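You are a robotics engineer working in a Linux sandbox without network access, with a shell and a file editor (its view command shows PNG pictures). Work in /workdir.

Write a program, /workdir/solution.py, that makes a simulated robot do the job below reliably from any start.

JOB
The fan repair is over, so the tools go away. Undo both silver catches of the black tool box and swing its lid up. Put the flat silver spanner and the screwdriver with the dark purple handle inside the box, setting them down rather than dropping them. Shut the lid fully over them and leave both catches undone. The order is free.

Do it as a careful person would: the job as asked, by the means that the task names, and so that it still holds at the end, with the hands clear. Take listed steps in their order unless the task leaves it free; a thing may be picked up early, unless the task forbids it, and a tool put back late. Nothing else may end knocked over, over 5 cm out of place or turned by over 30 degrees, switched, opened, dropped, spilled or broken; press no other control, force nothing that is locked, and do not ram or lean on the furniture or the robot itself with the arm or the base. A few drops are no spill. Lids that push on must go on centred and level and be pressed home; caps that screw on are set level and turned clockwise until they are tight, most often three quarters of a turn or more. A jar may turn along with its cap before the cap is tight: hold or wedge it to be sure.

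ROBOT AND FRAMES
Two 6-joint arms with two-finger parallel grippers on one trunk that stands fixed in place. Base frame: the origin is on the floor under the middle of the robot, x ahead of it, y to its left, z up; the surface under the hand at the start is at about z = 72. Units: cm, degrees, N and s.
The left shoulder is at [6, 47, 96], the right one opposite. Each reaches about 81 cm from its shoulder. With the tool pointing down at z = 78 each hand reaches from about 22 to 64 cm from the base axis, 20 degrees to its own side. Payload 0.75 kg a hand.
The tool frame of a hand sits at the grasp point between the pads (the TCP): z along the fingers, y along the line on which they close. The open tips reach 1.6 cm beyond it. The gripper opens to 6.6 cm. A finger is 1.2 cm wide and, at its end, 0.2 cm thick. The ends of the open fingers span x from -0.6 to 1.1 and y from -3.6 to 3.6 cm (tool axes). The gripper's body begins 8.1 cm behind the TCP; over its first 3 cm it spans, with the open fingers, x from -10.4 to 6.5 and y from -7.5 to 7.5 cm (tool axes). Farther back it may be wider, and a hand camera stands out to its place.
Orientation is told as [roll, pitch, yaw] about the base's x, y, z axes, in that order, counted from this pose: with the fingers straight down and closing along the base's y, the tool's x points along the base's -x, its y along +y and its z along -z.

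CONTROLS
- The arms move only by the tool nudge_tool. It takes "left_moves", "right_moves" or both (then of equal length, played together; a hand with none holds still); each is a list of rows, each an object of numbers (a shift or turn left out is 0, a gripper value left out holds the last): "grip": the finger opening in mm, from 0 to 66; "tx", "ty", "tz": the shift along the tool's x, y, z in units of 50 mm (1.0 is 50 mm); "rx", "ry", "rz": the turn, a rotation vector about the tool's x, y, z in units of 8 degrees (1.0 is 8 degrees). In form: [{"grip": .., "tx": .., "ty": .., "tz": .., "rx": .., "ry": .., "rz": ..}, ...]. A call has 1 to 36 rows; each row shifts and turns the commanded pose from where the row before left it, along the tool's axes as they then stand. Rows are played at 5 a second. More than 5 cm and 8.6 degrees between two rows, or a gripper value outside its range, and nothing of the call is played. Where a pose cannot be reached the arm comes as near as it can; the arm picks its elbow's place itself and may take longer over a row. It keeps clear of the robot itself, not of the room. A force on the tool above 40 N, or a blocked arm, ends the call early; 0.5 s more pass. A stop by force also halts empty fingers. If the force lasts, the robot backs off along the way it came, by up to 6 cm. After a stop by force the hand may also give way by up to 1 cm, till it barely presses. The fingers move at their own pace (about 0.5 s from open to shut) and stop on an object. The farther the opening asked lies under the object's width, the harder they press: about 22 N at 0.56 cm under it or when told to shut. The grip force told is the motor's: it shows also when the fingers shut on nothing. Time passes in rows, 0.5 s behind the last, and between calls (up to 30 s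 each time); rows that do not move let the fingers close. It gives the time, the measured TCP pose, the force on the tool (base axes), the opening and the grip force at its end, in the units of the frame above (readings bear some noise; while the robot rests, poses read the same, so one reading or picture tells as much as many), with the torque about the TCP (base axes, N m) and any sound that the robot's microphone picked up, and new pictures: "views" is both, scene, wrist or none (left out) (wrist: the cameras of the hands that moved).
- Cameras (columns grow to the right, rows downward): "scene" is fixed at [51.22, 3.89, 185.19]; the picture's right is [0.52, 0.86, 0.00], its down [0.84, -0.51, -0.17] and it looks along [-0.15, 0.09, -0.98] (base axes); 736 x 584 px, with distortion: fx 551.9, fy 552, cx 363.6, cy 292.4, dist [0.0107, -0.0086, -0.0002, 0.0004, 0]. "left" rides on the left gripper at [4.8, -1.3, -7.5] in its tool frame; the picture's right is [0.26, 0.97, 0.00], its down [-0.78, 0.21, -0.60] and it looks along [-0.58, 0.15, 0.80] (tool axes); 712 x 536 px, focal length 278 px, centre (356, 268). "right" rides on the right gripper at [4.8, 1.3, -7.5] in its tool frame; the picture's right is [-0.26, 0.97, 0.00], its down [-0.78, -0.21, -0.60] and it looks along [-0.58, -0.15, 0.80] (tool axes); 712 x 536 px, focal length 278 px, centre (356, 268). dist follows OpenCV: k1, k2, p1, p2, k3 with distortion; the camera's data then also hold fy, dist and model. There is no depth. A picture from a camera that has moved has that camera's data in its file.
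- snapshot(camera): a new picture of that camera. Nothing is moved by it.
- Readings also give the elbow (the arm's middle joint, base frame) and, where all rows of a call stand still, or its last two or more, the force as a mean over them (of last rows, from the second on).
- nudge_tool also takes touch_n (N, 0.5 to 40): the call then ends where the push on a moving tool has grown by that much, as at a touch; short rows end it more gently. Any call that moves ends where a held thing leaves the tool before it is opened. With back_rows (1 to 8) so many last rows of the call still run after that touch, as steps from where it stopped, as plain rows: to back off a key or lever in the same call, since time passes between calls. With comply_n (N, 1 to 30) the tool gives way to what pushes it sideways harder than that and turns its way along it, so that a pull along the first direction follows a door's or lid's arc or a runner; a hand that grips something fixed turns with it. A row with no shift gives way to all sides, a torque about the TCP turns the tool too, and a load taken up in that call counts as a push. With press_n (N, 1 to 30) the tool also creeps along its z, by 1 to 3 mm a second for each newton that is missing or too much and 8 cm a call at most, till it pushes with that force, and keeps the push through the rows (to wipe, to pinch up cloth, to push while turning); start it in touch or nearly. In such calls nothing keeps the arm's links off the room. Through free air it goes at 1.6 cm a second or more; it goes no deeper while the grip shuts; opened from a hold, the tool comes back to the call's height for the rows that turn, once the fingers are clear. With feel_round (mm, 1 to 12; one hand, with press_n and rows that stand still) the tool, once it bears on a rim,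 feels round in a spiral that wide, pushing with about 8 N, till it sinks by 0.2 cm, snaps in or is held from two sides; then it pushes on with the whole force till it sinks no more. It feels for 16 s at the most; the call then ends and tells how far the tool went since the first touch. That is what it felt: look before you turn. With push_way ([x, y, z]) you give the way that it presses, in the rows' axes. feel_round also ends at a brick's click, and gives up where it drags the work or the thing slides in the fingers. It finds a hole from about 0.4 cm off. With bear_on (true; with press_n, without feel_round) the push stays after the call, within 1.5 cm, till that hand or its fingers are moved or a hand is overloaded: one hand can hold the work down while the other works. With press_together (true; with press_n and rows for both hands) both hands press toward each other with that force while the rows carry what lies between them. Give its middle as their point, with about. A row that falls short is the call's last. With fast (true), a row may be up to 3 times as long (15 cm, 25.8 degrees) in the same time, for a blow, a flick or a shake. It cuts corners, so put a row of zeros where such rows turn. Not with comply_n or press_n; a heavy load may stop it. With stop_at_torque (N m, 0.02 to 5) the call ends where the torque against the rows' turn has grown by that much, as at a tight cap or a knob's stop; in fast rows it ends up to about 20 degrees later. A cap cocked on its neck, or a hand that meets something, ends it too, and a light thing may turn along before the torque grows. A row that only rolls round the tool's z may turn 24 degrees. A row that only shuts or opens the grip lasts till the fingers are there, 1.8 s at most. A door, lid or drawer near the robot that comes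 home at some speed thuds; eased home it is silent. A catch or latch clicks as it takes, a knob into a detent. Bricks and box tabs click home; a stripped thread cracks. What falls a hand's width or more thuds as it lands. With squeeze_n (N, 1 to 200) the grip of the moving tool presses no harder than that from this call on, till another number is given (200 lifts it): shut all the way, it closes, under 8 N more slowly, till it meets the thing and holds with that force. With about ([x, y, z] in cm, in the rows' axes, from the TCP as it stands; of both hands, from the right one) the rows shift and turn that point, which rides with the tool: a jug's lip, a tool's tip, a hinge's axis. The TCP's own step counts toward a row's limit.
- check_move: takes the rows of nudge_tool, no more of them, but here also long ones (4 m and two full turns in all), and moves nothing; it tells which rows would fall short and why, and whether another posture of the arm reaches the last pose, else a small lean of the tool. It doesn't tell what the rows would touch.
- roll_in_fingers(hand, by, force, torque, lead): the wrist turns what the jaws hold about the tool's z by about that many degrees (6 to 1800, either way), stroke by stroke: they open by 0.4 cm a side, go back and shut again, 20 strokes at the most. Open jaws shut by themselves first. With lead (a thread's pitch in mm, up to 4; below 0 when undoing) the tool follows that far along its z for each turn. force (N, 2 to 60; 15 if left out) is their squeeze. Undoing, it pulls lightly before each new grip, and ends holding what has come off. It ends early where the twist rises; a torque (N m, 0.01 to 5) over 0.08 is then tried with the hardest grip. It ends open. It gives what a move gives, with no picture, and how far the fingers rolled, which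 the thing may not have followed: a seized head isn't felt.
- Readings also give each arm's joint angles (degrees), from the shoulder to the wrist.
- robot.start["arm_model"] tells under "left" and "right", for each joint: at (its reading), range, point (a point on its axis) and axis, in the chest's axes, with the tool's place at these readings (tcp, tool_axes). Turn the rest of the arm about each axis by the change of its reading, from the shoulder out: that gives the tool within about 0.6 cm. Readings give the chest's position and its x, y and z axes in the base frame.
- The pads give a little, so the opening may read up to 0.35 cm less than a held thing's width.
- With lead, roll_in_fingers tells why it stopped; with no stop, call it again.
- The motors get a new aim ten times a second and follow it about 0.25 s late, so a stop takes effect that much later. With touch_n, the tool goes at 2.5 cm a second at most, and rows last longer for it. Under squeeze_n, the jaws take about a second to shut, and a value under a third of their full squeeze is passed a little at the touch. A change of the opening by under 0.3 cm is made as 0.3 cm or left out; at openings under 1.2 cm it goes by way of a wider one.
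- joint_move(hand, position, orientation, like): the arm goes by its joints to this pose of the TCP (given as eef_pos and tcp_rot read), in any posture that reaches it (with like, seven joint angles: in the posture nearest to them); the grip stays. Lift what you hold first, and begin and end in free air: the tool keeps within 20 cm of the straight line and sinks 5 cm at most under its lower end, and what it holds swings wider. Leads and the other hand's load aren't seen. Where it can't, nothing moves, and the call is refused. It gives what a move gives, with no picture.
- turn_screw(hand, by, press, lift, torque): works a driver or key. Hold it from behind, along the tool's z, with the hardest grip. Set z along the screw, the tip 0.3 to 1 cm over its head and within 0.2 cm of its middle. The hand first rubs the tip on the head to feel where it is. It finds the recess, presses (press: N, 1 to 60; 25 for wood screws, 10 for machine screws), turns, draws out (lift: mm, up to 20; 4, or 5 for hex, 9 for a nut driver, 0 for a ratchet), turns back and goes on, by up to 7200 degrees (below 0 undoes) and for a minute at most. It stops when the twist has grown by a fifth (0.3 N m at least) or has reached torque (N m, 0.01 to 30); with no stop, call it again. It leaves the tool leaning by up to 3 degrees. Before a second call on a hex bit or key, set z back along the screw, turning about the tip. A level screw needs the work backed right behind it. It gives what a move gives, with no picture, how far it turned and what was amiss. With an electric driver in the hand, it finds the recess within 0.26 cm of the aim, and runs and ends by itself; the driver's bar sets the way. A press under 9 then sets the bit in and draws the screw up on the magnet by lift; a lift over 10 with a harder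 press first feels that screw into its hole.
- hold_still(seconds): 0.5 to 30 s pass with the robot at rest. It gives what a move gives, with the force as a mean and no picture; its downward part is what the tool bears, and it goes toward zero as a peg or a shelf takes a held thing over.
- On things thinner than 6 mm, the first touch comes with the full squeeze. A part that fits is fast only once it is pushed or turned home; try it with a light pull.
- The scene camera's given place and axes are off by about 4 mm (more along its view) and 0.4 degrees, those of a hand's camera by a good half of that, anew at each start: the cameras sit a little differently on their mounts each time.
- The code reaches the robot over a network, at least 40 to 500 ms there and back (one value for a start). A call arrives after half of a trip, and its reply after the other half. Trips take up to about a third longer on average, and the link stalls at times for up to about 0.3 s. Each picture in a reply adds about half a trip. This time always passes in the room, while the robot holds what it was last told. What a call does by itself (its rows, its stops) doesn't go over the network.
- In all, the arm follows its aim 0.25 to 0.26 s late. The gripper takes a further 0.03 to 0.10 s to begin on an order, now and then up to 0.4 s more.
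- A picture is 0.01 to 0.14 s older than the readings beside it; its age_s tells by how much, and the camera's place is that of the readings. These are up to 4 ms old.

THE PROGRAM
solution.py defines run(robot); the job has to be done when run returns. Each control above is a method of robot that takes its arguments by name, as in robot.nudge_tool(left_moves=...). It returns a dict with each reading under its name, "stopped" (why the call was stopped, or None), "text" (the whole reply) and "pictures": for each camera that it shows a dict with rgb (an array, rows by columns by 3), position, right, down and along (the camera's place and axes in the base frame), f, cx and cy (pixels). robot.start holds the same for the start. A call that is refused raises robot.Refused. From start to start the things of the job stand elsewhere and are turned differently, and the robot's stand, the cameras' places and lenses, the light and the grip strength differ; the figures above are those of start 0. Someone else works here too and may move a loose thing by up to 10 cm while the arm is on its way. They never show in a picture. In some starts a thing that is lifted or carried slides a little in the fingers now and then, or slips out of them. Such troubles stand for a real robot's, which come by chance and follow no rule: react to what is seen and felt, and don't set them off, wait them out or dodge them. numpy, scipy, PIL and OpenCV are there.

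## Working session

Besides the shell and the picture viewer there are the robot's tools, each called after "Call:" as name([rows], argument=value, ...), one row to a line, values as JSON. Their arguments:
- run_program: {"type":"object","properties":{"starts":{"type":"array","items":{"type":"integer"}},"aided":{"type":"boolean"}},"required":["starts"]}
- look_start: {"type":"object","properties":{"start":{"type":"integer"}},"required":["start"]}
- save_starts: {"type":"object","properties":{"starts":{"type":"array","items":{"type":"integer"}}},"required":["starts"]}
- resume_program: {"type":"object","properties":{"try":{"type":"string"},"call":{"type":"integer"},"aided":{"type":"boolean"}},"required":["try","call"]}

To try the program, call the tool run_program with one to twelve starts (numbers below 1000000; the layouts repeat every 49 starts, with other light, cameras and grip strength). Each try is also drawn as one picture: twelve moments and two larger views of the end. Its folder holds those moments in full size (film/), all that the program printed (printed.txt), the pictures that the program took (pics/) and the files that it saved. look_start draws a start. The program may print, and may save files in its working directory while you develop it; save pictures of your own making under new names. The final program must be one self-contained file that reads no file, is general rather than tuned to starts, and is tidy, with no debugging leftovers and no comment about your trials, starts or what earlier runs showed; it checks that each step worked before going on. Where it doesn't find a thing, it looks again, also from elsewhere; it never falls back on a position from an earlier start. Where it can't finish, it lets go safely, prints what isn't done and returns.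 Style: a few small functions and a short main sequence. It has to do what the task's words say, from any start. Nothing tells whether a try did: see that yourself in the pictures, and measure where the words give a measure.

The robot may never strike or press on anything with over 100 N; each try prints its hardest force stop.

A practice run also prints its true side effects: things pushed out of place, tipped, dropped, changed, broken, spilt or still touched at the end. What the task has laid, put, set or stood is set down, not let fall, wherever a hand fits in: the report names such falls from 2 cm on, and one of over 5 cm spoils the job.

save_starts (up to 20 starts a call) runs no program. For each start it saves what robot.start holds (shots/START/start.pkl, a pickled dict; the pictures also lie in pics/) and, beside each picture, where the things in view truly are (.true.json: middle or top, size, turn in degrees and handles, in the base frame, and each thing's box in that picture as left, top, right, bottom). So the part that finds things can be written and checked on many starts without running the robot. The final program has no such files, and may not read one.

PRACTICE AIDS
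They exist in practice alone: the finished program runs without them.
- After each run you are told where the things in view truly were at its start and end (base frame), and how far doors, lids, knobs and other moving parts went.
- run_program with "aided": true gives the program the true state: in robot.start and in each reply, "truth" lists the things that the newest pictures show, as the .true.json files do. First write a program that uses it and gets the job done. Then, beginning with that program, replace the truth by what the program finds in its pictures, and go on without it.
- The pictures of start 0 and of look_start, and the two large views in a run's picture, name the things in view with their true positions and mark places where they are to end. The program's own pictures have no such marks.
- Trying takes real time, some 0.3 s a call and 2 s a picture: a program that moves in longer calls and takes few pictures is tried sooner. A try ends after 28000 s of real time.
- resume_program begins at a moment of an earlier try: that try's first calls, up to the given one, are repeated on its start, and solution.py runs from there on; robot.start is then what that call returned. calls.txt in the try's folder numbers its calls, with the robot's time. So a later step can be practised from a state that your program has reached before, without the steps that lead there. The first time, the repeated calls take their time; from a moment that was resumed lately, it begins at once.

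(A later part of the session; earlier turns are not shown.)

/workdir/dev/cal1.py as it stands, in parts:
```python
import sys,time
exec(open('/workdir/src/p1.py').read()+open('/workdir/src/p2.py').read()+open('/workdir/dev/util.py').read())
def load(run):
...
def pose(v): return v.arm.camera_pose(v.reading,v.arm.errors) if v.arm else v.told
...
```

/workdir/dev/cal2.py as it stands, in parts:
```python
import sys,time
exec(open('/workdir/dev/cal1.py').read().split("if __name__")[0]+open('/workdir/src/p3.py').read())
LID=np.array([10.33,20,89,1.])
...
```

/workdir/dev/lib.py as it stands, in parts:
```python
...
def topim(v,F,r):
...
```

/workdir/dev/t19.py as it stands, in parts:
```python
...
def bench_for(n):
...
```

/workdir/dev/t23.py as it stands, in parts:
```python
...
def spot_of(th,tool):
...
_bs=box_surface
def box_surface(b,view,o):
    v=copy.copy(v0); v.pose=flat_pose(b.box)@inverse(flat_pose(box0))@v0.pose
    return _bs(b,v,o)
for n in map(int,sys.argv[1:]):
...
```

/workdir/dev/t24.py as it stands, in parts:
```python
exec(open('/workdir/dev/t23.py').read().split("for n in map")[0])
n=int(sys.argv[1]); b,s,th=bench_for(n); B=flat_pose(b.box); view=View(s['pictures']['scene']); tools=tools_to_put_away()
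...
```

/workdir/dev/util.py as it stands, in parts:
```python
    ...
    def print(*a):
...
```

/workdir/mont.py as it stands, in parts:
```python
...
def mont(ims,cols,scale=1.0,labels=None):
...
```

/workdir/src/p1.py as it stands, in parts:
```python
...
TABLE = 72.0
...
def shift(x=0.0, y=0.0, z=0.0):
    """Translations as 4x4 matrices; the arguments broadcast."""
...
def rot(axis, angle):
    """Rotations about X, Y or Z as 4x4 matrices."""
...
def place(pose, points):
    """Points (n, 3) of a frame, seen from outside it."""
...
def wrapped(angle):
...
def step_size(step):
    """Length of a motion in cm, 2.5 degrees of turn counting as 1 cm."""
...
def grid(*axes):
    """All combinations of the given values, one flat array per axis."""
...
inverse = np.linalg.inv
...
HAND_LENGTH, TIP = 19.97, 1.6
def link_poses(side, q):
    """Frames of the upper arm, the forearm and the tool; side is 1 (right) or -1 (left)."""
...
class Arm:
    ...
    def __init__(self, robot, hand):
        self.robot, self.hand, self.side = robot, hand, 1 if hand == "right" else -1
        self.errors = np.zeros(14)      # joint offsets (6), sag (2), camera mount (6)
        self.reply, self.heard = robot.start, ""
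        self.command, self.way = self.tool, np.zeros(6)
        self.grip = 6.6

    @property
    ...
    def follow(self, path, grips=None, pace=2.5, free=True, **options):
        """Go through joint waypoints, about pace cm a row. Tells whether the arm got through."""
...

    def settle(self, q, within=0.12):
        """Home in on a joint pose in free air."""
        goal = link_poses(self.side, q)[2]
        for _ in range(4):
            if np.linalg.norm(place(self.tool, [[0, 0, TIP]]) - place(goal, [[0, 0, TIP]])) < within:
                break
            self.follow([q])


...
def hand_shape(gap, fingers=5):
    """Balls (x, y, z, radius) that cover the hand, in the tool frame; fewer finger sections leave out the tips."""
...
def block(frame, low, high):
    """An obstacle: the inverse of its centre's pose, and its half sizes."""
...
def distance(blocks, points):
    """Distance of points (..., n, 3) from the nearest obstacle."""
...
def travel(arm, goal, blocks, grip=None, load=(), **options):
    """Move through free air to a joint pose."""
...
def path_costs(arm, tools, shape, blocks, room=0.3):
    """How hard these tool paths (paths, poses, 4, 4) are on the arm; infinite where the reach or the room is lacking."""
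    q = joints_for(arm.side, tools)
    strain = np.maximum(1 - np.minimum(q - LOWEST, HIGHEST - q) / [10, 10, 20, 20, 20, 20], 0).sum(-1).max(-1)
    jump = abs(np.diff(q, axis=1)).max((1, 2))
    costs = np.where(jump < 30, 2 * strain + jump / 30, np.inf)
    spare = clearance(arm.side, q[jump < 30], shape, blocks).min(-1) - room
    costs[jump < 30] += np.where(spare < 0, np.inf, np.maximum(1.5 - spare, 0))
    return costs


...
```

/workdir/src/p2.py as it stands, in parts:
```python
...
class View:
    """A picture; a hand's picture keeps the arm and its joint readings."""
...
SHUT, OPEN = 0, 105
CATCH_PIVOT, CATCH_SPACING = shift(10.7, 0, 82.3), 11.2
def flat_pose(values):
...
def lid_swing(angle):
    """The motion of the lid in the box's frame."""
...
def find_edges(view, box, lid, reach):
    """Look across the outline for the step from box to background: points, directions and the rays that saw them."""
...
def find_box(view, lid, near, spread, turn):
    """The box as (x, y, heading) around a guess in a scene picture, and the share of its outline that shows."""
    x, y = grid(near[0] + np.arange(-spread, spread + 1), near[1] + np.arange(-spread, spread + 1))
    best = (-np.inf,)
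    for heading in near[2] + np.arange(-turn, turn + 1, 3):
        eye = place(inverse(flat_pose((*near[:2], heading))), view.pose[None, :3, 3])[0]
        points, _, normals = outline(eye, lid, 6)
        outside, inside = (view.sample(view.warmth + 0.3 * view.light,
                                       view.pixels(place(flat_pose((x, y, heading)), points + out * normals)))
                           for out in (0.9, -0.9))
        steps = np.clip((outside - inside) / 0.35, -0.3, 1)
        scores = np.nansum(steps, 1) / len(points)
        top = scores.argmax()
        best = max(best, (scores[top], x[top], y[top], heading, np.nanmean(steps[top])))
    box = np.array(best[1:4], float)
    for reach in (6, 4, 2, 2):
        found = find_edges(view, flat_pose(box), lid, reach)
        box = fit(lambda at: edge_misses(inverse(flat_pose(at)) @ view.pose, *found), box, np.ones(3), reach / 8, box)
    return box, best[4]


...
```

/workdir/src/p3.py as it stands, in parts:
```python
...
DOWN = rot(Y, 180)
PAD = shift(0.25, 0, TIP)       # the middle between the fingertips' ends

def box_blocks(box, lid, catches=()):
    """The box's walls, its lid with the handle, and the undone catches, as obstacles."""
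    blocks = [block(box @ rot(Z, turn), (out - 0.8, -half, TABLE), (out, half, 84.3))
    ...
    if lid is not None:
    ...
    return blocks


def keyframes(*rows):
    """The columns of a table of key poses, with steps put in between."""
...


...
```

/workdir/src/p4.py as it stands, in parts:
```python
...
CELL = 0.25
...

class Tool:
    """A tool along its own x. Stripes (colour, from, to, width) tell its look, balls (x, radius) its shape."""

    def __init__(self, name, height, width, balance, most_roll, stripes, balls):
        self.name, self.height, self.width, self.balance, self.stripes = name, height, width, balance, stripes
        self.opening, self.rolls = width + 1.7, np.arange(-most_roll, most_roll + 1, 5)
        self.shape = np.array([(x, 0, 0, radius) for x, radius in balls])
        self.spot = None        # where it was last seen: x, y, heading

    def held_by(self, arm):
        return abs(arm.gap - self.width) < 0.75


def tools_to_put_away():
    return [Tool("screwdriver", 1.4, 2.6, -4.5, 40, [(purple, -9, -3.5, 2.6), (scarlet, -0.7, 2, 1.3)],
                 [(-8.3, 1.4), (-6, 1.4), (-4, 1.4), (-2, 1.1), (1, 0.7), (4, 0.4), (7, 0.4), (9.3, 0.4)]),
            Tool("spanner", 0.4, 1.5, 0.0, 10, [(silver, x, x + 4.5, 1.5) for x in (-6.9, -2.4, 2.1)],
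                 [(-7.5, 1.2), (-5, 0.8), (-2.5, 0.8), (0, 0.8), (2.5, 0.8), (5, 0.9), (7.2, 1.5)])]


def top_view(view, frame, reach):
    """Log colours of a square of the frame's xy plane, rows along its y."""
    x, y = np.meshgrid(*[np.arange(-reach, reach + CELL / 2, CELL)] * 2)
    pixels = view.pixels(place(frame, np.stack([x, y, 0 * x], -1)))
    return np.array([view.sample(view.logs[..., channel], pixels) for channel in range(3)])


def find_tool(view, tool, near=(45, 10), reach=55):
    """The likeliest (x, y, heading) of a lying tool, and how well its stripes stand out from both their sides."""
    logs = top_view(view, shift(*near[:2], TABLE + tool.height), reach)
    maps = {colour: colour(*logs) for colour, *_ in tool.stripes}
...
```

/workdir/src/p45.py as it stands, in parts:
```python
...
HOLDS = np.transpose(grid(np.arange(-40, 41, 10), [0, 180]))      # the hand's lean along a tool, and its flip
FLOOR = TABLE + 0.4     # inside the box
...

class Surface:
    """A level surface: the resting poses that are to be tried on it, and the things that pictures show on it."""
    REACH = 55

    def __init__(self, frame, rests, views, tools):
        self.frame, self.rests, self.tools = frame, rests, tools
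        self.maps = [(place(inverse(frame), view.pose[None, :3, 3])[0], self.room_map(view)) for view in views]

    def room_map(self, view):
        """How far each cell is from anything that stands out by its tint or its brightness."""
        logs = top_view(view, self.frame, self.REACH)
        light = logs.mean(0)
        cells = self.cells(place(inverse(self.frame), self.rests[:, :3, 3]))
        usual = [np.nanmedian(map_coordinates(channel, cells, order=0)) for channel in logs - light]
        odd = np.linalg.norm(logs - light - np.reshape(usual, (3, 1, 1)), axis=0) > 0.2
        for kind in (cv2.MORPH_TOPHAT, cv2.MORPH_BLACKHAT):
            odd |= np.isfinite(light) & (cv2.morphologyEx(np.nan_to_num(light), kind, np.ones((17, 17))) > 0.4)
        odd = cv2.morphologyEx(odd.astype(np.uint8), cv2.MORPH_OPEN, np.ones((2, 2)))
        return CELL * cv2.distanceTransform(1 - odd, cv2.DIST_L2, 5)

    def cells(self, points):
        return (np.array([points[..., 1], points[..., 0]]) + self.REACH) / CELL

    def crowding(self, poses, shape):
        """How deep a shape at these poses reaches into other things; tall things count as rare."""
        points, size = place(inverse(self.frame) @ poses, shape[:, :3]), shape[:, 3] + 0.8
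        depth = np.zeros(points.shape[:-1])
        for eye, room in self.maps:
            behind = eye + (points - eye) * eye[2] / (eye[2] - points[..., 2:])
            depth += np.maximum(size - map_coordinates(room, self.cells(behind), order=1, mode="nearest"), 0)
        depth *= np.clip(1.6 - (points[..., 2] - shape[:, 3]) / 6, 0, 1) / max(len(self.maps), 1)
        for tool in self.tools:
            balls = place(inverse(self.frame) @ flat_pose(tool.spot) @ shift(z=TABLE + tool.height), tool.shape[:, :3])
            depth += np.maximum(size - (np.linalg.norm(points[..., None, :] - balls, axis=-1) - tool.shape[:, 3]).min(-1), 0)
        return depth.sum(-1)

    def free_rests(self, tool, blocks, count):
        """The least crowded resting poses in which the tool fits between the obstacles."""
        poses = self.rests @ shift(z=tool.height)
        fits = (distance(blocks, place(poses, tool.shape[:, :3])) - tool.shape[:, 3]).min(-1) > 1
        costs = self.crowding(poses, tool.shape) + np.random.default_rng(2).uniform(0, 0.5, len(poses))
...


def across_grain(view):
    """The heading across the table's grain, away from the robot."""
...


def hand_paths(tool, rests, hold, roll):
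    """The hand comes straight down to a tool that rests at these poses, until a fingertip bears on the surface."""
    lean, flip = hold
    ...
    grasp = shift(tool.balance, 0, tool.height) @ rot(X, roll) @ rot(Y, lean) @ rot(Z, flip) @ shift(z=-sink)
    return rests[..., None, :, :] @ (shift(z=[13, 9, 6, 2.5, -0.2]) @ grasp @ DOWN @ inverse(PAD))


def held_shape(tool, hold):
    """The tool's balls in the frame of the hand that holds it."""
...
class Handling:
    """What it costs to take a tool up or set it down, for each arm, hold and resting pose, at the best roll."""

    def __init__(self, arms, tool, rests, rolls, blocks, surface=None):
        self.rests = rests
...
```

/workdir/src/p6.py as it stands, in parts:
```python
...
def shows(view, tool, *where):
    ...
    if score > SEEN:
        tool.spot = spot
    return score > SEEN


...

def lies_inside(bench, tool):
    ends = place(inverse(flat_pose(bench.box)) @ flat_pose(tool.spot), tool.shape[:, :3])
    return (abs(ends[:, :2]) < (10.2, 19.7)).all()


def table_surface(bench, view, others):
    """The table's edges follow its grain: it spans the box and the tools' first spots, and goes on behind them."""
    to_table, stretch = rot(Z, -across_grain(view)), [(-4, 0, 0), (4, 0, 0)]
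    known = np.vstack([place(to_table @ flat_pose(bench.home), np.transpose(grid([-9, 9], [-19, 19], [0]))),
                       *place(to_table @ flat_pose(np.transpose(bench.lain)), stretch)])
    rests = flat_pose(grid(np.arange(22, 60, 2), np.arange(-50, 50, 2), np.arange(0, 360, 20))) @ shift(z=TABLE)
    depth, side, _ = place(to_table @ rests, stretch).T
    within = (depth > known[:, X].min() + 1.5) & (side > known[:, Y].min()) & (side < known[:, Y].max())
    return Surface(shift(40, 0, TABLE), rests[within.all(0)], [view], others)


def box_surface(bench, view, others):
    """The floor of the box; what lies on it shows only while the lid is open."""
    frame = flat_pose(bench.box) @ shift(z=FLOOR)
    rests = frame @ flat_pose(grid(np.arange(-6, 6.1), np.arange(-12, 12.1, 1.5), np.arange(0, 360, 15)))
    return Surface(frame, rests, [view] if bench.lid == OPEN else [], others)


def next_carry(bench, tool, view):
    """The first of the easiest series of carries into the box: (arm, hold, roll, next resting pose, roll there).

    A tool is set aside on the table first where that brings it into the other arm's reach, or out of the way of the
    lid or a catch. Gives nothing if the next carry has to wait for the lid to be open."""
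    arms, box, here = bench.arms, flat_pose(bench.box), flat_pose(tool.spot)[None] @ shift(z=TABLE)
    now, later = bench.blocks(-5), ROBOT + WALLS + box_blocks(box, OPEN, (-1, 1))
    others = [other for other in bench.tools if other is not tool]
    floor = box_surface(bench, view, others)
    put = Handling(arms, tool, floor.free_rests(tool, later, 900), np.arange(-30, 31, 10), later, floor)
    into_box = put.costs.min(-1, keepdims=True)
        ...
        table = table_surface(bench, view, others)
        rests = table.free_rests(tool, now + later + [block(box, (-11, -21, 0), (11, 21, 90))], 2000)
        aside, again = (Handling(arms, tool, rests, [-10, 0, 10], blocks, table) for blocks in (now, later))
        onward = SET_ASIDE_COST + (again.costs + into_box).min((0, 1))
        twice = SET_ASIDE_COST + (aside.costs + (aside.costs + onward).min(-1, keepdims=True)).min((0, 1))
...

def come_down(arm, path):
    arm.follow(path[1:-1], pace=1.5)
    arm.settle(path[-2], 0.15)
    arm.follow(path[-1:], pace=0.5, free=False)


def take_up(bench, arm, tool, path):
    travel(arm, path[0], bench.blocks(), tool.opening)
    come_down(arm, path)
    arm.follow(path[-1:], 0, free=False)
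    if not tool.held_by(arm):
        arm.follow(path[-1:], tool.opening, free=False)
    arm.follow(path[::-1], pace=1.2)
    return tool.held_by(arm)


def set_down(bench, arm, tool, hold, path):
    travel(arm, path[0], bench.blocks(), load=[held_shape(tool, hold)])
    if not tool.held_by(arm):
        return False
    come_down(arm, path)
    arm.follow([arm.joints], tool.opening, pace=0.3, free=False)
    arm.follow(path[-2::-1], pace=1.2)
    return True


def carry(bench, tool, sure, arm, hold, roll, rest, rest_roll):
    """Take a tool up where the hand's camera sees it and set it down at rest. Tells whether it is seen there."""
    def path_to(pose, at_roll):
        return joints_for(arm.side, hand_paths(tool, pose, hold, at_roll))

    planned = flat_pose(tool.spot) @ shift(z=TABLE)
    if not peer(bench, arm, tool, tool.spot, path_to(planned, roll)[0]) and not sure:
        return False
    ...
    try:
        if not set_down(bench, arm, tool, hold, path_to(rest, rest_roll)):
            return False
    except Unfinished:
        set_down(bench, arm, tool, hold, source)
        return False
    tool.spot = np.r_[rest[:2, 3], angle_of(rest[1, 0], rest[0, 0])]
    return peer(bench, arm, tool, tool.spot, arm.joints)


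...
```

View /workdir/v/a.png

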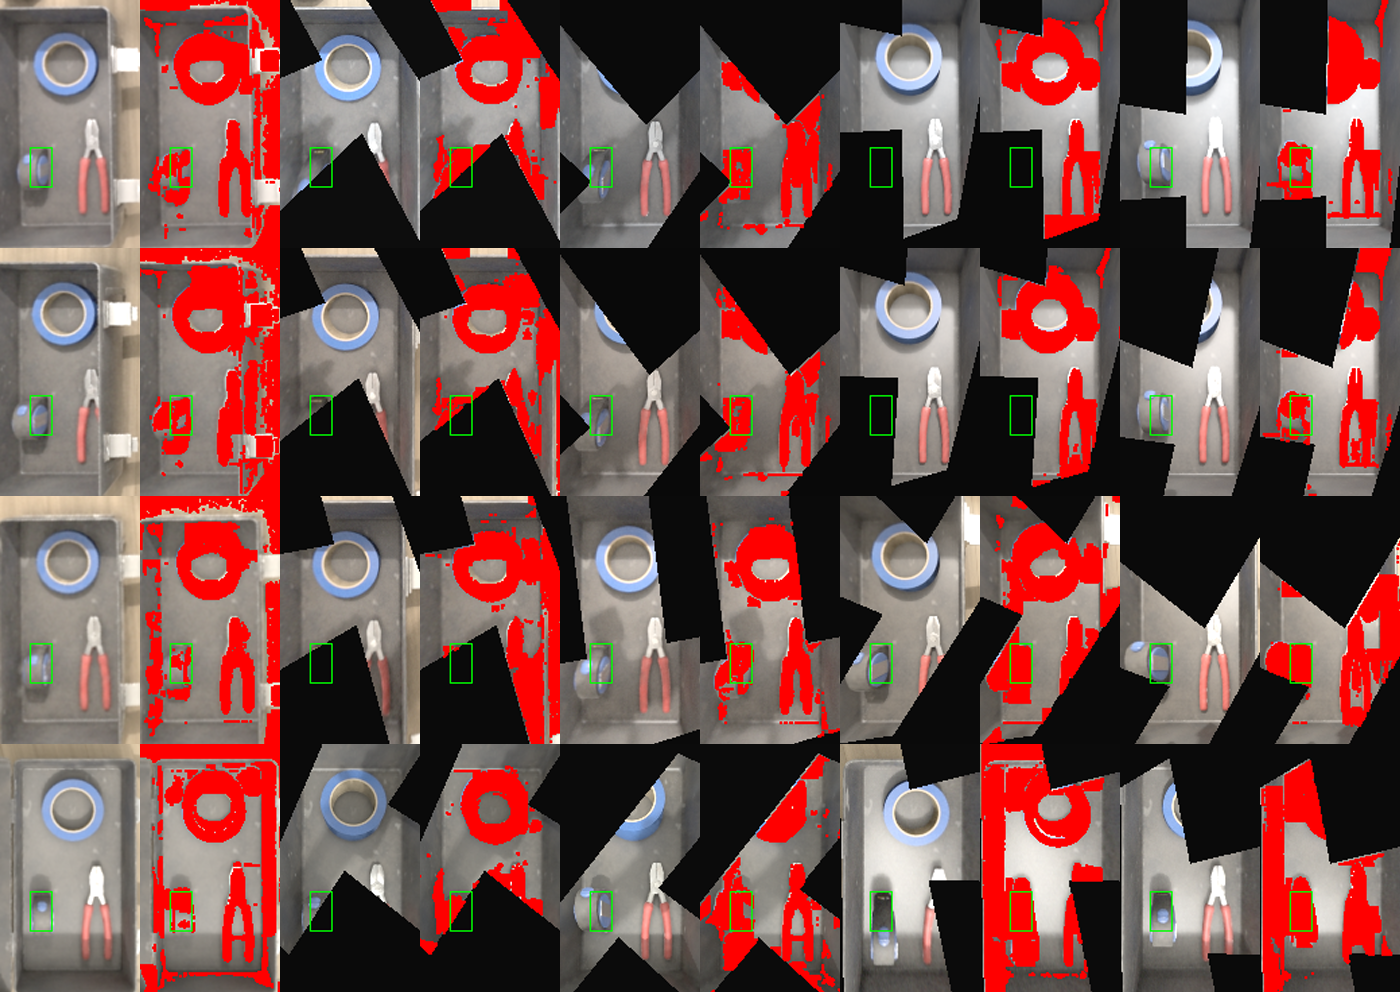

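```bash
cd /workdir && cat > sub.py <<'EOF'
def sub(f,a,b):
    f='/workdir/'+f; s=open(f).read(); assert s.count(a)==1,(f,a,s.count(a)); open(f,'w').write(s.replace(a,b))
def between(f,a,z,b):
    f='/workdir/'+f; s=open(f).read(); assert s.count(a)==1,(f,a,s.count(a)); i=s.index(a); j=s.index(z,i) if z else len(s); open(f,'w').write(s[:i]+b+s[j:])
EOF
python - <<'EOF'
from sub import *
# jams
sub('src/p1.py','        self.grip = 6.6\n','        self.grip, self.jams = 6.6, []      # jams: tool poses at which the hand met something unforeseen\n')
sub('src/p1.py','''    def settle(self, q, within=0.12):
        """Home in on a joint pose in free air."""
        goal = link_poses(self.side, q)[2]
        for _ in range(4):
            if np.linalg.norm(place(self.tool, [[0, 0, TIP]]) - place(goal, [[0, 0, TIP]])) < within:
                break
            self.follow([q])
''','''    def short_of(self, q):
        """How far the fingertips are from their place at a joint pose."""
        return np.linalg.norm(((self.tool - link_poses(self.side, q)[2]) @ [0, 0, TIP, 1]))

    def settle(self, q, within=0.12):
        """Home in on a joint pose in free air."""
        for _ in range(3):
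            if self.short_of(q) > within:
                self.follow([q])
'''.replace('(((self.tool - link_poses(self.side, q)[2]) @ [0, 0, TIP, 1]))','((self.tool - link_poses(self.side, q)[2]) @ [0, 0, TIP, 1])'))
sub('src/p1.py','''    costs[jump < 30] += np.where(spare < 0, np.inf, np.maximum(1.5 - spare, 0))
    return costs
''','''    costs[jump < 30] += np.where(spare < 0, np.inf, np.maximum(1.5 - spare, 0) ** 2)
    for jam in arm.jams:
        costs += 6 * np.exp(-(step_size(inverse(jam) @ tools).min(-1) / 7) ** 2)
    return costs
''')
# box fit without the foot's edges
sub('src/p2.py','''    for reach in (6, 4, 2, 2):
        found = find_edges(view, flat_pose(box), lid, reach)
''','''    for reach in (9, 6, 4, 2, 2):
        found = find_edges(view, flat_pose(box), lid, reach)
        found = [column[found[0][:, Z] > TABLE + 1] for column in found]    # the walls mirror the table at their foot
''')
between('src/p3.py','def box_blocks','def keyframes','''def box_blocks(box, lid, undone=()):
    """The box's walls, its catches, and its lid with the lip and the handle, as obstacles."""
    blocks = [block(box @ rot(Z, turn), (out - 0.8, -half, TABLE), (out, half, 84.3))
              for turn, out, half in ((0, 10.5, 20), (90, 20, 10.5), (180, 10.5, 20), (270, 20, 10.5))]
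    blocks += [block(box @ shift(y=side * CATCH_SPACING), (10.5, -1.9, 80), (15.6, 1.9, 82.5) if side in undone else (12.3, 1.9, 86.5))
               for side in (-1, 1)]
    if lid is not None:
        blocks += [block(box @ lid_swing(lid), (-10.2, -19.8, 84.4), (10.2, 19.8, 89.7)),
                   block(box @ lid_swing(lid), (10.2, -13, 84.4), (11.2, 13, 86.5)),
                   block(box @ lid_swing(lid), (-1.1, -8, 89.7), (1.1, 8, 91.7))]
    return blocks


''')
between('src/p4.py','class Tool:','def top_view','''class Tool:
    """A tool along its own x. Stripes (colour, from, to, width) tell its look, balls (x, radius) its shape."""

    def __init__(self, name, height, width, balance, most_roll, stripes, balls):
        self.name, self.height, self.width, self.balance, self.stripes = name, height, width, balance, stripes
        self.opening, self.rolls = width + 1.8, np.arange(-most_roll, most_roll + 1, 5)
        self.shape = np.array([(x, 0, 0, radius) for x, radius in balls])
        self.spot = None        # where it was last seen: x, y, heading

    def held_by(self, arm):
        return abs(arm.gap - self.width) < 0.75

    def seen_at(self, spot):
        """A tool that looks the same from both ends keeps the heading it had."""
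        if self.spot is not None and not self.balance and abs(wrapped(spot[2] - self.spot[2])) > 90:
            spot = spot + (0, 0, 180)
        self.spot = spot

    def balls_in(self, frame):
        return place(inverse(frame) @ flat_pose(self.spot) @ shift(z=TABLE + self.height), self.shape[:, :3])


def tools_to_put_away():
    return [Tool("spanner", 0.4, 1.5, 0.0, 10, [(silver, x, x + 4.5, 1.5) for x in (-6.9, -2.4, 2.1)],
                 [(-7.5, 1.2), (-5, 0.8), (-2.5, 0.8), (0, 0.8), (2.5, 0.8), (5, 0.9), (7.2, 1.5)]),
            Tool("screwdriver", 1.4, 2.6, -4.5, 40, [(purple, -9, -3.5, 2.6), (scarlet, -0.7, 2, 1.3)],
                 [(-8.3, 1.4), (-6, 1.4), (-4, 1.4), (-2, 1.1), (1, 0.7), (4, 0.4), (7, 0.4), (9.3, 0.4)])]


''')
between('src/p45.py','class Surface:','def across_grain','''class Surface:
    """A level surface, the resting poses that are to be tried on it, and the things that lie there."""
    REACH = 55

    def __init__(self, frame, rests, tools):
        self.frame, self.rests, self.tools = frame, rests, tools
        self.eye, self.room = np.array([0, 0, 100]), np.full((1, 1), 10.0)

    def cells(self, points):
        """Where points of the surface's frame show on it from the camera, as (column, row) of its map."""
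        behind = self.eye + (points - self.eye) * self.eye[Z] / (self.eye[Z] - points[..., 2:])
        return (behind[..., :2] + self.REACH) / CELL

    def lookup(self, image, points):
        return map_coordinates(image, np.moveaxis(self.cells(points), -1, 0)[::-1], order=1, mode="nearest")

    def map_things(self, view, screen):
        """Map the room round all that stands out by tint or brightness, or is hidden by the screen's corners."""
        to_surface, logs = inverse(self.frame), top_view(view, self.frame, self.REACH)
        self.eye, light = place(to_surface, view.pose[None, :3, 3])[0], logs.mean(0)
        usual = [np.nanmedian(self.lookup(channel, place(to_surface, self.rests[:, :3, 3]))) for channel in logs - light]
        odd = ~(np.linalg.norm(logs - light - np.reshape(usual, (3, 1, 1)), axis=0) < 0.2)
        for kind in (cv2.MORPH_TOPHAT, cv2.MORPH_BLACKHAT):
            odd |= cv2.morphologyEx(np.nan_to_num(light), kind, np.ones((17, 17))) > 0.4
        odd = cv2.morphologyEx(np.uint8(odd), cv2.MORPH_OPEN, np.ones((2, 2)))
        for tool in self.tools:
            cv2.polylines(odd, [np.int32(self.cells(tool.balls_in(self.frame)))], False, 0, round(4 / CELL))
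        cv2.fillConvexPoly(odd, cv2.convexHull(np.int32(self.cells(place(to_surface, screen)))), 1)
        self.room = CELL * cv2.distanceTransform(1 - odd, cv2.DIST_L2, 5)

    def crowding(self, poses, shape):
        """How deep a shape at these poses reaches into other things; tall things count as rare, flat tools for little."""
        points, size = place(inverse(self.frame) @ poses, shape[:, :3]), shape[:, 3] + 0.8
        likely = np.clip(1.6 - (points[..., Z] - shape[:, 3]) / 6, 0, 1)
        depth = likely * np.maximum(size - self.lookup(self.room, points), 0)
        for tool in self.tools:
            gaps = np.linalg.norm(points[..., None, :] - tool.balls_in(self.frame), axis=-1) - tool.shape[:, 3]
            depth += tool.height ** 2 * np.maximum(size - gaps.min(-1), 0)
        return depth.sum(-1)

    def free_rests(self, tool, blocks, count, most_crowding):
        """The least crowded resting poses in which the tool fits between the obstacles."""
        poses = self.rests @ shift(z=tool.height)
        costs = self.crowding(poses, tool.shape)
        fits = (costs < most_crowding) & ((distance(blocks, place(poses, tool.shape[:, :3])) - tool.shape[:, 3]).min(-1) > 1)
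        return self.rests[fits][np.argsort(costs[fits] + np.random.default_rng(2).uniform(0, 0.5, fits.sum()))[:count]]


''')
sub('src/p45.py','''    return rests[..., None, :, :] @ (shift(z=[13, 9, 6, 2.5, -0.2]) @ grasp @ DOWN @ inverse(PAD))
''','''    up = np.array([13, 9, 6, 2.5, -0.2])
    return rests[..., None, :, :] @ (shift(0, -np.clip(up, 0, 2.5) * roll_sin / roll_cos, up) @ grasp @ DOWN @ inverse(PAD))
''')
sub('src/p45.py','"""The hand comes straight down to a tool that rests at these poses, until a fingertip bears on the surface."""','"""The hand comes down to a tool that rests at these poses, at last along its fingers, until a tip bears on the surface."""')
between('src/p45.py','    def __init__(self, arms, tool, rests, rolls',None,'''    def __init__(self, arms, tool, rests, rolls, blocks, surface=None, room=0.3):
        self.rests = rests
        costs = np.full((len(arms), len(HOLDS), len(rests), len(rolls)), np.inf)
        hand, body = hand_shape(tool.opening), hand_shape(0, 0)
        for (i, hold), (j, roll) in itertools.product(enumerate(HOLDS), enumerate(rolls)):
            if (place(hand_paths(tool, np.eye(4), hold, roll)[-1], body[:, :3])[:, Z] - body[:, 3]).min() > 1.5:
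                paths, shape = hand_paths(tool, rests, hold, roll), np.vstack([hand, held_shape(tool, hold)])
                costs[:, i, :, j] = [path_costs(arm, paths[:, [0, 2, 3, 4]], shape, blocks, room) for arm in arms]
                costs[:, i, :, j] += (hold[0] / 30) ** 2 + 1.5 * (roll / max(rolls)) ** 2
                if surface:
                    reached = np.isfinite(costs[:, i, :, j]).any(0)
                    costs[:, i, reached, j] += surface.crowding(paths[reached, -1], hand) / 2
        if surface:
            costs += 1.5 * surface.crowding(rests @ shift(z=tool.height), tool.shape)[:, None]
        self.costs, self.rolls = costs.min(-1), np.array(rolls)[costs.argmin(-1)]


''')
sub('src/p6.py','        tool.spot = spot\n    return score','        tool.seen_at(spot)\n    return score')
between('src/p6.py','def lies_inside','def next_carry','''def lies_inside(bench, tool):
    return (abs(tool.balls_in(flat_pose(bench.box))[:, :2]) < (10.2, 19.7)).all()


def lid_corners(bench):
    return place(flat_pose(bench.box) @ lid_swing(bench.lid), np.transpose(grid([-10.5, 10.5], [-20, 20], [84.4, 89])))


def table_surface(bench, view, others):
    """The table's edges follow its grain: it spans the box and the tools' first spots, and goes on behind them."""
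    to_table, stretch = rot(Z, -across_grain(view)), [(-4, 0, 0), (4, 0, 0)]
    known = np.vstack([place(to_table @ flat_pose(bench.home), np.transpose(grid([-9, 9], [-19, 19], [0]))),
                       *place(to_table @ flat_pose(np.transpose(bench.lain)), stretch)])
    rests = flat_pose(grid(np.arange(22, 60, 2), np.arange(-50, 50, 2), np.arange(0, 360, 20))) @ shift(z=TABLE)
    depth, side, _ = place(to_table @ rests, stretch).T
    within = (depth > known[:, X].min() + 1.5) & (side > known[:, Y].min()) & (side < known[:, Y].max())
    beside_box = (abs(place(inverse(flat_pose(bench.box)), rests[:, :3, 3]))[:, :2] > (13, 23)).any(1)
    table = Surface(shift(40, 0, TABLE), rests[within.all(0) & beside_box], others)
    table.map_things(view, lid_corners(bench))
    return table


def box_surface(bench, view, others):
    """The floor of the box; what lies on it shows only while the lid is open."""
    frame = flat_pose(bench.box) @ shift(z=FLOOR)
    floor = Surface(frame, frame @ flat_pose(grid(np.arange(-6, 6.1), np.arange(-12, 12.1, 1.5), np.arange(0, 360, 15))), others)
    if bench.lid == OPEN:
        floor.map_things(view, lid_corners(bench))
    return floor


''')
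sub('src/p6.py','floor.free_rests(tool, later, 900)','floor.free_rests(tool, later, 900, np.inf)')
sub('src/p6.py','''        rests = table.free_rests(tool, now + later + [block(box, (-11, -21, 0), (11, 21, 90))], 2000)
        aside, again = (Handling(arms, tool, rests, [-10, 0, 10], blocks, table) for blocks in (now, later))
''','''        rests = table.free_rests(tool, now + later, 2000, 0.3)
        aside, again = (Handling(arms, tool, rests, [-10, 0, 10], blocks, table, 1.0) for blocks in (now, later))
''')
between('src/p6.py','def come_down','def carry','''def come_down(arm, path):
    """Lower the hand until it bears on something. Tells whether the way was free; if not, the hand goes back up."""
    if arm.follow(path[1:-1], pace=1.5) and arm.short_of(path[-2]) < 1.3:
        arm.settle(path[-2], 0.15)
        if arm.follow(path[-1:], pace=0.5, free=False):
            return True
    arm.jams.append(arm.tool)
    arm.follow(path[2::-1], pace=1.2)
    return False


def take_up(bench, arm, tool, path):
    travel(arm, path[0], bench.blocks(), tool.opening)
    if not come_down(arm, path):
        return False
    arm.follow(path[-1:], 0, free=False)
    if not tool.held_by(arm):
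        arm.follow(path[-1:], tool.opening, free=False)
    arm.follow(path[::-1], pace=1.2)
    return tool.held_by(arm)


def set_down(bench, arm, tool, hold, path):
    """Tells whether the tool was let go at the path's end."""
    travel(arm, path[0], bench.blocks(), load=[held_shape(tool, hold)])
    if not tool.held_by(arm) or not come_down(arm, path):
        return False
    arm.follow([arm.joints], tool.opening, pace=0.3, free=False)
    arm.follow(path[-2::-1], pace=1.2)
    return True


''')
sub('src/p6.py','''    try:
        if not set_down(bench, arm, tool, hold, path_to(rest, rest_roll)):
            return False
    except Unfinished:
        set_down(bench, arm, tool, hold, source)
        return False
''','''    try:
        if not set_down(bench, arm, tool, hold, path_to(rest, rest_roll)):
            return False
    finally:
        if tool.held_by(arm):
            set_down(bench, arm, tool, hold, source)
''')
s=open('dev/t23.py').read().replace("    return _bs(b,v,o)","    global lid_corners\n    return _bs(b,v,o)"); open('dev/t23.py','w').write(s)
EOF
cat > par.sh <<'EOF'
#!/bin/bash
# par.sh script args... : split the args over two processes
export OMP_NUM_THREADS=1 OPENBLAS_NUM_THREADS=1; s=$1; shift; a=(); b=(); i=0
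for x in "$@"; do if ((i%2)); then b+=($x); else a+=($x); fi; ((i++)); done
python $s "${a[@]}" > v/1.txt 2>&1 & python $s "${b[@]}" > v/2.txt 2>&1; wait; cat v/1.txt v/2.txt | sort -n -s
EOF
chmod +x par.sh; ./par.sh dev/t23.py $(seq 0 39)
```

```text
0 21s | O sp l -30,0>-20 BOX 0,-2,150 (0.9 -0.3) | O sc r 10,5>10 BOX -2,4,75 (-0.2 0.9)
1 27s | O sp l -20,5>-10 BOX -0,-1,150 (0.8 -0.0) | O sc l -10,30>30 BOX -1,3,60 (2.8 0.2)
2 18s | !!!the screwdriver is out of reach lid 0 | O sp l -10,0>30 BOX -3,2,60 (1.5 -0.7) | !!!the screwdriver is out of reach lid 105
3 17s | O sp l -20,0>-20 BOX -0,-2,150 (0.9 -0.1) | O sc r -10,15>10 BOX -2,6,90 (0.6 0.6)
4 10s | O sp l -20,5>-20 BOX 0,-2,165 (2.6 0.1) | O sc r 10,20>10 BOX -2,6,90 (-1.0 0.6)
5 21s | O sp l -10,0>10 32,-8,-80 | O sp r -10,5>-10 BOX -1,0,-30 (-1.1 -0.2) | O sc r 30,5>10 BOX -3,3,75 (-1.0 -0.1)
6 20s | S sc l 0,-10>0 46,26,60 | O sp l 10,5>0 BOX 0,9,105 (-1.1 -1.4) | O sc l -20,-5>-20 BOX 1,-2,-45 (-2.0 0.4)
7 34s | S sp l 20,0>0 30,6,-160 | O sp r 20,0>10 BOX -0,-1,150 (-0.8 0.0) | O sc l -10,-5>0 32,8,20 | O sc r -10,5>10 BOX -2,6,90 (0.6 0.6)
8 15s | O sp l -20,10>-20 BOX 0,-2,150 (0.9 -0.1) | O sc r -10,-25>-10 BOX 3,-2,-60 (-0.0 -0.8)
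9 15s | O sp l -20,5>-20 BOX 0,-2,165 (2.6 0.1) | O sc r 20,40>10 BOX -2,5,75 (-1.0 0.8)
10 26s | S sp l 10,0>0 32,10,-100 | O sp r 20,0>10 BOX 0,-2,150 (-0.8 0.0) | O sc r 10,30>10 BOX -2,5,75 (-0.2 0.9)
11 13s | O sp l 0,-10>0 28,2,-120 | O sp r 10,0>-10 BOX -1,0,-30 (-1.1 -0.3) | O sc r 20,-10>10 BOX -2,5,75 (-1.0 0.8)
12 17s | S sc l -10,-15>0 40,24,-160 | O sp l 10,-10>0 BOX 0,9,105 (-1.1 -1.4) | O sc l -20,0>-20 BOX 1,-2,-45 (-2.0 0.4)
13 12s | O sp l 20,-10>20 BOX 0,-2,-15 (2.9 0.1) | O sc l -10,10>-30 BOX 0,-2,150 (1.3 -1.2)
14 27s | S sc l 20,30>0 46,30,-140 | O sp l 20,0>10 BOX 0,-1,-30 (0.9 -0.0) | O sc l -10,0>30 BOX -3,3,75 (0.7 -0.4)
15 23s | O sp l 0,0>0 30,14,-80 | O sp r 20,10>10 BOX 0,-2,150 (-0.8 0.0) | O sc r 10,10>10 BOX -2,4,75 (-0.2 0.9)
16 24s | S sc l -10,-5>0 48,32,-80 | O sp l -20,-5>-20 BOX -0,-1,-30 (-1.3 -0.1) | O sc l 10,0>0 BOX -1,8,90 (-2.0 -0.3)
17 13s | O sp l -20,-10>30 BOX -5,-9,90 (4.8 -1.7) | O sc r 20,20>10 BOX -1,8,90 (-1.2 -0.3)
18 15s | O sp l -20,-10>-20 BOX 0,-2,165 (2.6 0.1) | O sc r 10,0>10 BOX -2,6,90 (-1.0 0.6)
19 13s | O sp l -20,0>-10 BOX 0,-2,150 (0.8 -0.0) | O sc l -10,25>30 BOX -3,4,75 (0.5 1.1)
20 68s | S sp l -20,10>0 42,0,-80 | S sp r 10,5>0 58,-50,-80 | S sc r 0,0>0 52,-50,100 | O sp r -10,0>0 BOX -1,0,-30 (-0.7 -0.2) | O sc r 0,0>20 BOX -3,4,75 (0.4 1.2)
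21 29s | O sp l 0,0>0 34,0,-80 | O sp r 10,0>10 BOX 0,9,105 (-0.1 -1.5) | O sc l 0,-5>0 36,6,80 | O sc r -10,0>-10 BOX 1,6,-75 (-0.5 -0.6)
22 20s | O sp l -30,0>-20 BOX 0,-2,150 (0.9 -0.3) | O sc r 10,-5>10 BOX -2,6,90 (-1.0 0.6)
23 31s | S sp l -10,0>0 32,10,-100 | O sp r 20,0>-10 BOX -1,0,-30 (-1.1 -0.3) | O sc r 10,-5>20 BOX -3,4,75 (0.0 1.3)
24 36s | S sc l -10,-20>0 44,28,-100 | O sp l 10,0>0 BOX 0,9,105 (-1.1 -1.4) | O sc l -10,0>-30 BOX 0,-2,-30 (-1.4 0.4)
25 25s | S sp l -20,0>0 34,-8,-60 | O sp r 0,0>-20 BOX 0,-2,-30 (-0.1 -0.5) | O sc r 0,-10>-10 BOX -2,7,-105 (-1.2 -0.6)
26 46s | S sp l 0,0>0 30,10,-100 | S sc r -30,30>10 38,16,40 | O sp r 10,10>10 BOX 0,0,-30 (-0.6 -0.5) | O sc r -40,-10>10 BOX -2,6,90 (0.7 -0.0)
27 26s | O sp l 0,0>0 28,-4,-100 | O sp r 10,0>10 BOX 0,-2,165 (0.5 0.2) | O sc r 30,-5>-10 BOX 0,-2,-30 (-0.1 0.6)
28 14s | O sp l 10,0>-30 BOX -3,2,-120 (1.5 -0.5) | O sc l 30,35>-10 BOX -1,-3,-90 (1.3 -1.2)
29 29s | S sc l 0,15>0 50,42,-100 | O sp l 30,0>10 BOX 0,7,105 (-0.8 -1.5) | O sc l -30,0>20 BOX -3,3,-120 (-2.2 -0.6)
30 13s | O sp l -30,0>-20 BOX 0,-2,150 (0.9 -0.3) | O sc r -10,0>-10 BOX 1,6,-75 (-0.5 -0.6)
31 29s | O sp l -20,-5>-10 BOX 0,-2,150 (0.8 -0.0) | O sc l -10,10>30 BOX -3,4,75 (0.5 1.1)
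32 14s | O sp l -10,0>20 BOX -3,2,60 (0.8 -0.5) | O sc l -20,15>10 BOX -2,6,90 (0.6 0.6)
33 28s | S sc l 0,30>0 42,18,-120 | !!!the spanner is out of reach lid 105 | O sc l -20,0>0 40,14,20 | O sc r -30,10>-10 BOX -5,-6,-105 (-0.9 -0.4)
34 24s | O sp l -10,0>20 BOX -2,2,60 (1.3 -1.5) | O sc l -10,15>20 BOX -2,5,75 (1.2 0.8)
35 31s | S sp l 20,0>0 34,10,60 | S sc r 0,30>0 32,-24,-80 | O sp r -20,0>-10 BOX 0,-1,-30 (-0.8 0.0) | O sc r 0,0>20 BOX -3,5,75 (0.4 1.2)
36 13s | O sp l -30,5>-20 BOX 0,-2,150 (0.9 -0.3) | O sc r -10,0>-10 BOX 1,6,-75 (-0.5 -0.6)
37 23s | O sp l 20,-5>20 BOX 0,-2,-15 (2.9 0.1) | O sc r 10,15>10 BOX -2,6,90 (-1.0 0.6)
38 13s | O sp l 10,-10>-20 BOX -3,2,-105 (0.7 -0.9) | O sc r 10,5>10 BOX -2,6,90 (-1.0 0.6)
39 17s | O sp l -30,0>-20 BOX 0,-2,150 (0.9 -0.3) | O sc r -10,-30>-10 BOX 1,6,-75 (-0.5 -0.6)
```

```bash
cd /workdir && python - <<'EOF'
from sub import *
sub('src/p45.py','np.clip(up, 0, 2.5)','np.clip(up, 0, 1.3)')
sub('src/p3.py','''(out - 0.8, -half, TABLE), (out, half, 84.3))
              for turn, out, half in ((0, 10.5, 20), (90, 20, 10.5), (180, 10.5, 20), (270, 20, 10.5))]''','''(out - 0.6, -half, TABLE), (out, half, 84.3))
              for turn, out, half in ((0, 10.2, 19.7), (90, 19.7, 10.2), (180, 10.2, 19.7), (270, 19.7, 10.2))]''')
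sub('src/p6.py','floor.free_rests(tool, later, 900, np.inf)','floor.free_rests(tool, later, np.inf)')
sub('src/p6.py','table.free_rests(tool, now + later, 2000, 0.3)','table.free_rests(tool, now + later, 0.3)')
between('src/p45.py','    def free_rests','def across_grain','''    def free_rests(self, tool, blocks, most_crowding):
        """The resting poses in which the tool fits between the obstacles and the other things."""
        poses = self.rests @ shift(z=tool.height)
        room = (distance(blocks, place(poses, tool.shape[:, :3])) - tool.shape[:, 3]).min(-1)
        return self.rests[(room > 1) & (self.crowding(poses, tool.shape) < most_crowding)]


''')
EOF
cat > dev/t30.py <<'EOF'
exec(open('/workdir/dev/t23.py').read().split("for n in map")[0])
H=Handling
class Handling(H):
    def __init__(s,arms,tool,rests,*a):
        t=time.time(); H.__init__(s,arms,tool,rests,*a); print('    H',tool.name[:2],len(rests),s.costs.min((1,2),initial=np.inf),np.isfinite(s.costs).any(1).sum(1),'%.1fs'%(time.time()-t))
exec('for n in map'+open('/workdir/dev/t23.py').read().split("for n in map")[1])
EOF
./par.sh dev/t30.py 2 33 >/dev/null; cat v/1.txt v/2.txt
```

```text
    H sp 1710 [0.73 0.31] [1112 1704] 7.6s
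    H sp 1 [0.55  inf] [1 0] 0.1s
    H sc 1382 [0.72 0.31] [ 811 1328] 4.1s
    H sc 1 [inf inf] [0 0] 0.7s
    H sc 42 [4.68  inf] [7 0] 0.3s
    H sc 42 [3.95 4.17] [10  7] 0.2s
    H sc 1 [4.95 7.49] [1 1] 0.5s
    H sp 1710 [9.76 4.96] [1112 1704] 5.6s
    H sp 1 [0.55  inf] [1 0] 0.1s
    H sp 36 [4.48 4.49] [11 10] 0.2s
    H sp 36 [4.48 4.49] [11 10] 0.1s
    H sp 1 [0.55  inf] [1 0] 0.1s
Traceback (most recent call last):
  File "/workdir/dev/t30.py", line 6, in <module>
    exec('for n in map'+open('/workdir/dev/t23.py').read().split("for n in map")[1])
    ~~~~^^^^^^^^^^^^^^^^^^^^^^^^^^^^^^^^^^^^^^^^^^^^^^^^^^^^^^^^^^^^^^^^^^^^^^^^^^^^
  File "<string>", line 8, in <module>
  File "<string>", line 1034, in next_carry
  File "/workdir/dev/t30.py", line 5, in __init__
    t=time.time(); H.__init__(s,arms,tool,rests,*a); print('    H',tool.name[:2],len(rests),s.costs.min((1,2),initial=np.inf),np.isfinite(s.costs).any(1).sum(1),'%.1fs'%(time.time()-t))
                                                                                            ^^^^^^^
AttributeError: 'Handling' object has no attribute 'costs'
    H sp 1710 [5.61 0.31] [   2 1674] 6.4s
    H sp 1 [0.32  inf] [1 0] 0.1s
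    H sc 1382 [5.45 0.31] [   5 1298] 3.6s
    H sc 1 [inf inf] [0 0] 0.5s
    H sc 623 [0.33 7.86] [594   5] 1.4s
    H sc 623 [0.33 7.85] [594   5] 1.9s
    H sc 1 [1.28 1.29] [1 1] 0.7s
    H sc 1382 [5.45 0.31] [   5 1298] 3.8s
    H sc 1 [0.34  inf] [1 0] 0.4s
    H sp 1710 [33.23  5.67] [   2 1674] 4.2s
    H sp 1 [0.32  inf] [1 0] 0.1s
    H sp 136 [0.36  inf] [113   0] 0.3s
    H sp 136 [0.36  inf] [113   0] 0.4s
    H sp 1 [0.32  inf] [1 0] 0.1s
Traceback (most recent call last):
  File "/workdir/dev/t30.py", line 6, in <module>
    exec('for n in map'+open('/workdir/dev/t23.py').read().split("for n in map")[1])
    ~~~~^^^^^^^^^^^^^^^^^^^^^^^^^^^^^^^^^^^^^^^^^^^^^^^^^^^^^^^^^^^^^^^^^^^^^^^^^^^^
  File "<string>", line 8, in <module>
  File "<string>", line 1034, in next_carry
  File "/workdir/dev/t30.py", line 5, in __init__
    t=time.time(); H.__init__(s,arms,tool,rests,*a); print('    H',tool.name[:2],len(rests),s.costs.min((1,2),initial=np.inf),np.isfinite(s.costs).any(1).sum(1),'%.1fs'%(time.time()-t))
                                                                                            ^^^^^^^
AttributeError: 'Handling' object has no attribute 'costs'
```

```bash
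cd /workdir && cat > dev/t31.py <<'EOF'
exec(open('/workdir/dev/t23.py').read().split("for n in map")[0])
ims=[];o=[]
for n in range(40):
    b,s,th=bench_for(n); v=View(s['pictures']['scene'])
    F=flat_pose((*b.box[:2],across_grain(v)))@shift(-20,15,TABLE); L=top_view(v,F,30)
    L=L[:,:,120-72:120+60]
    for tool in b.tools: tool.spot=spot_of(th,tool); b.lain.append(tool.spot)
    k=min(place(inverse(F)@flat_pose(np.transpose(b.lain)),[(-4,0,0),(4,0,0)])[...,0].min(),9)
    T=np.stack([L.mean(0),3*(L[0]-L[1]),3*(L[1]-L[2])]); T=np.array([cv2.blur(x,(2,21)) for x in np.nan_to_num(T)])
    S=np.nanpercentile(np.linalg.norm(T[:,:,5:]-T[:,:,:-5],axis=0),50,axis=0); kk=int(72+k*4)-2
    hit=np.flatnonzero(S[:kk]>0.12); e=hit.max()+2.5 if len(hit) else 0
    im=topim(v,F,30)[:,120-72:120+60].copy(); im[:12,kk+2]=(255,0,0); im[::3,int(e)]=(0,0,255); im[::6,int(e)]=(0,255,0)
    for i,x in enumerate(S): im[240-int(min(x,.5)*160):,i+2]//=2
    ims.append(im)
cv2.imwrite('v/a.png',mont(ims,10,1,list(range(40))))
EOF
python dev/t31.py 2>&1 | tail -3
```

```text
(no output)
```

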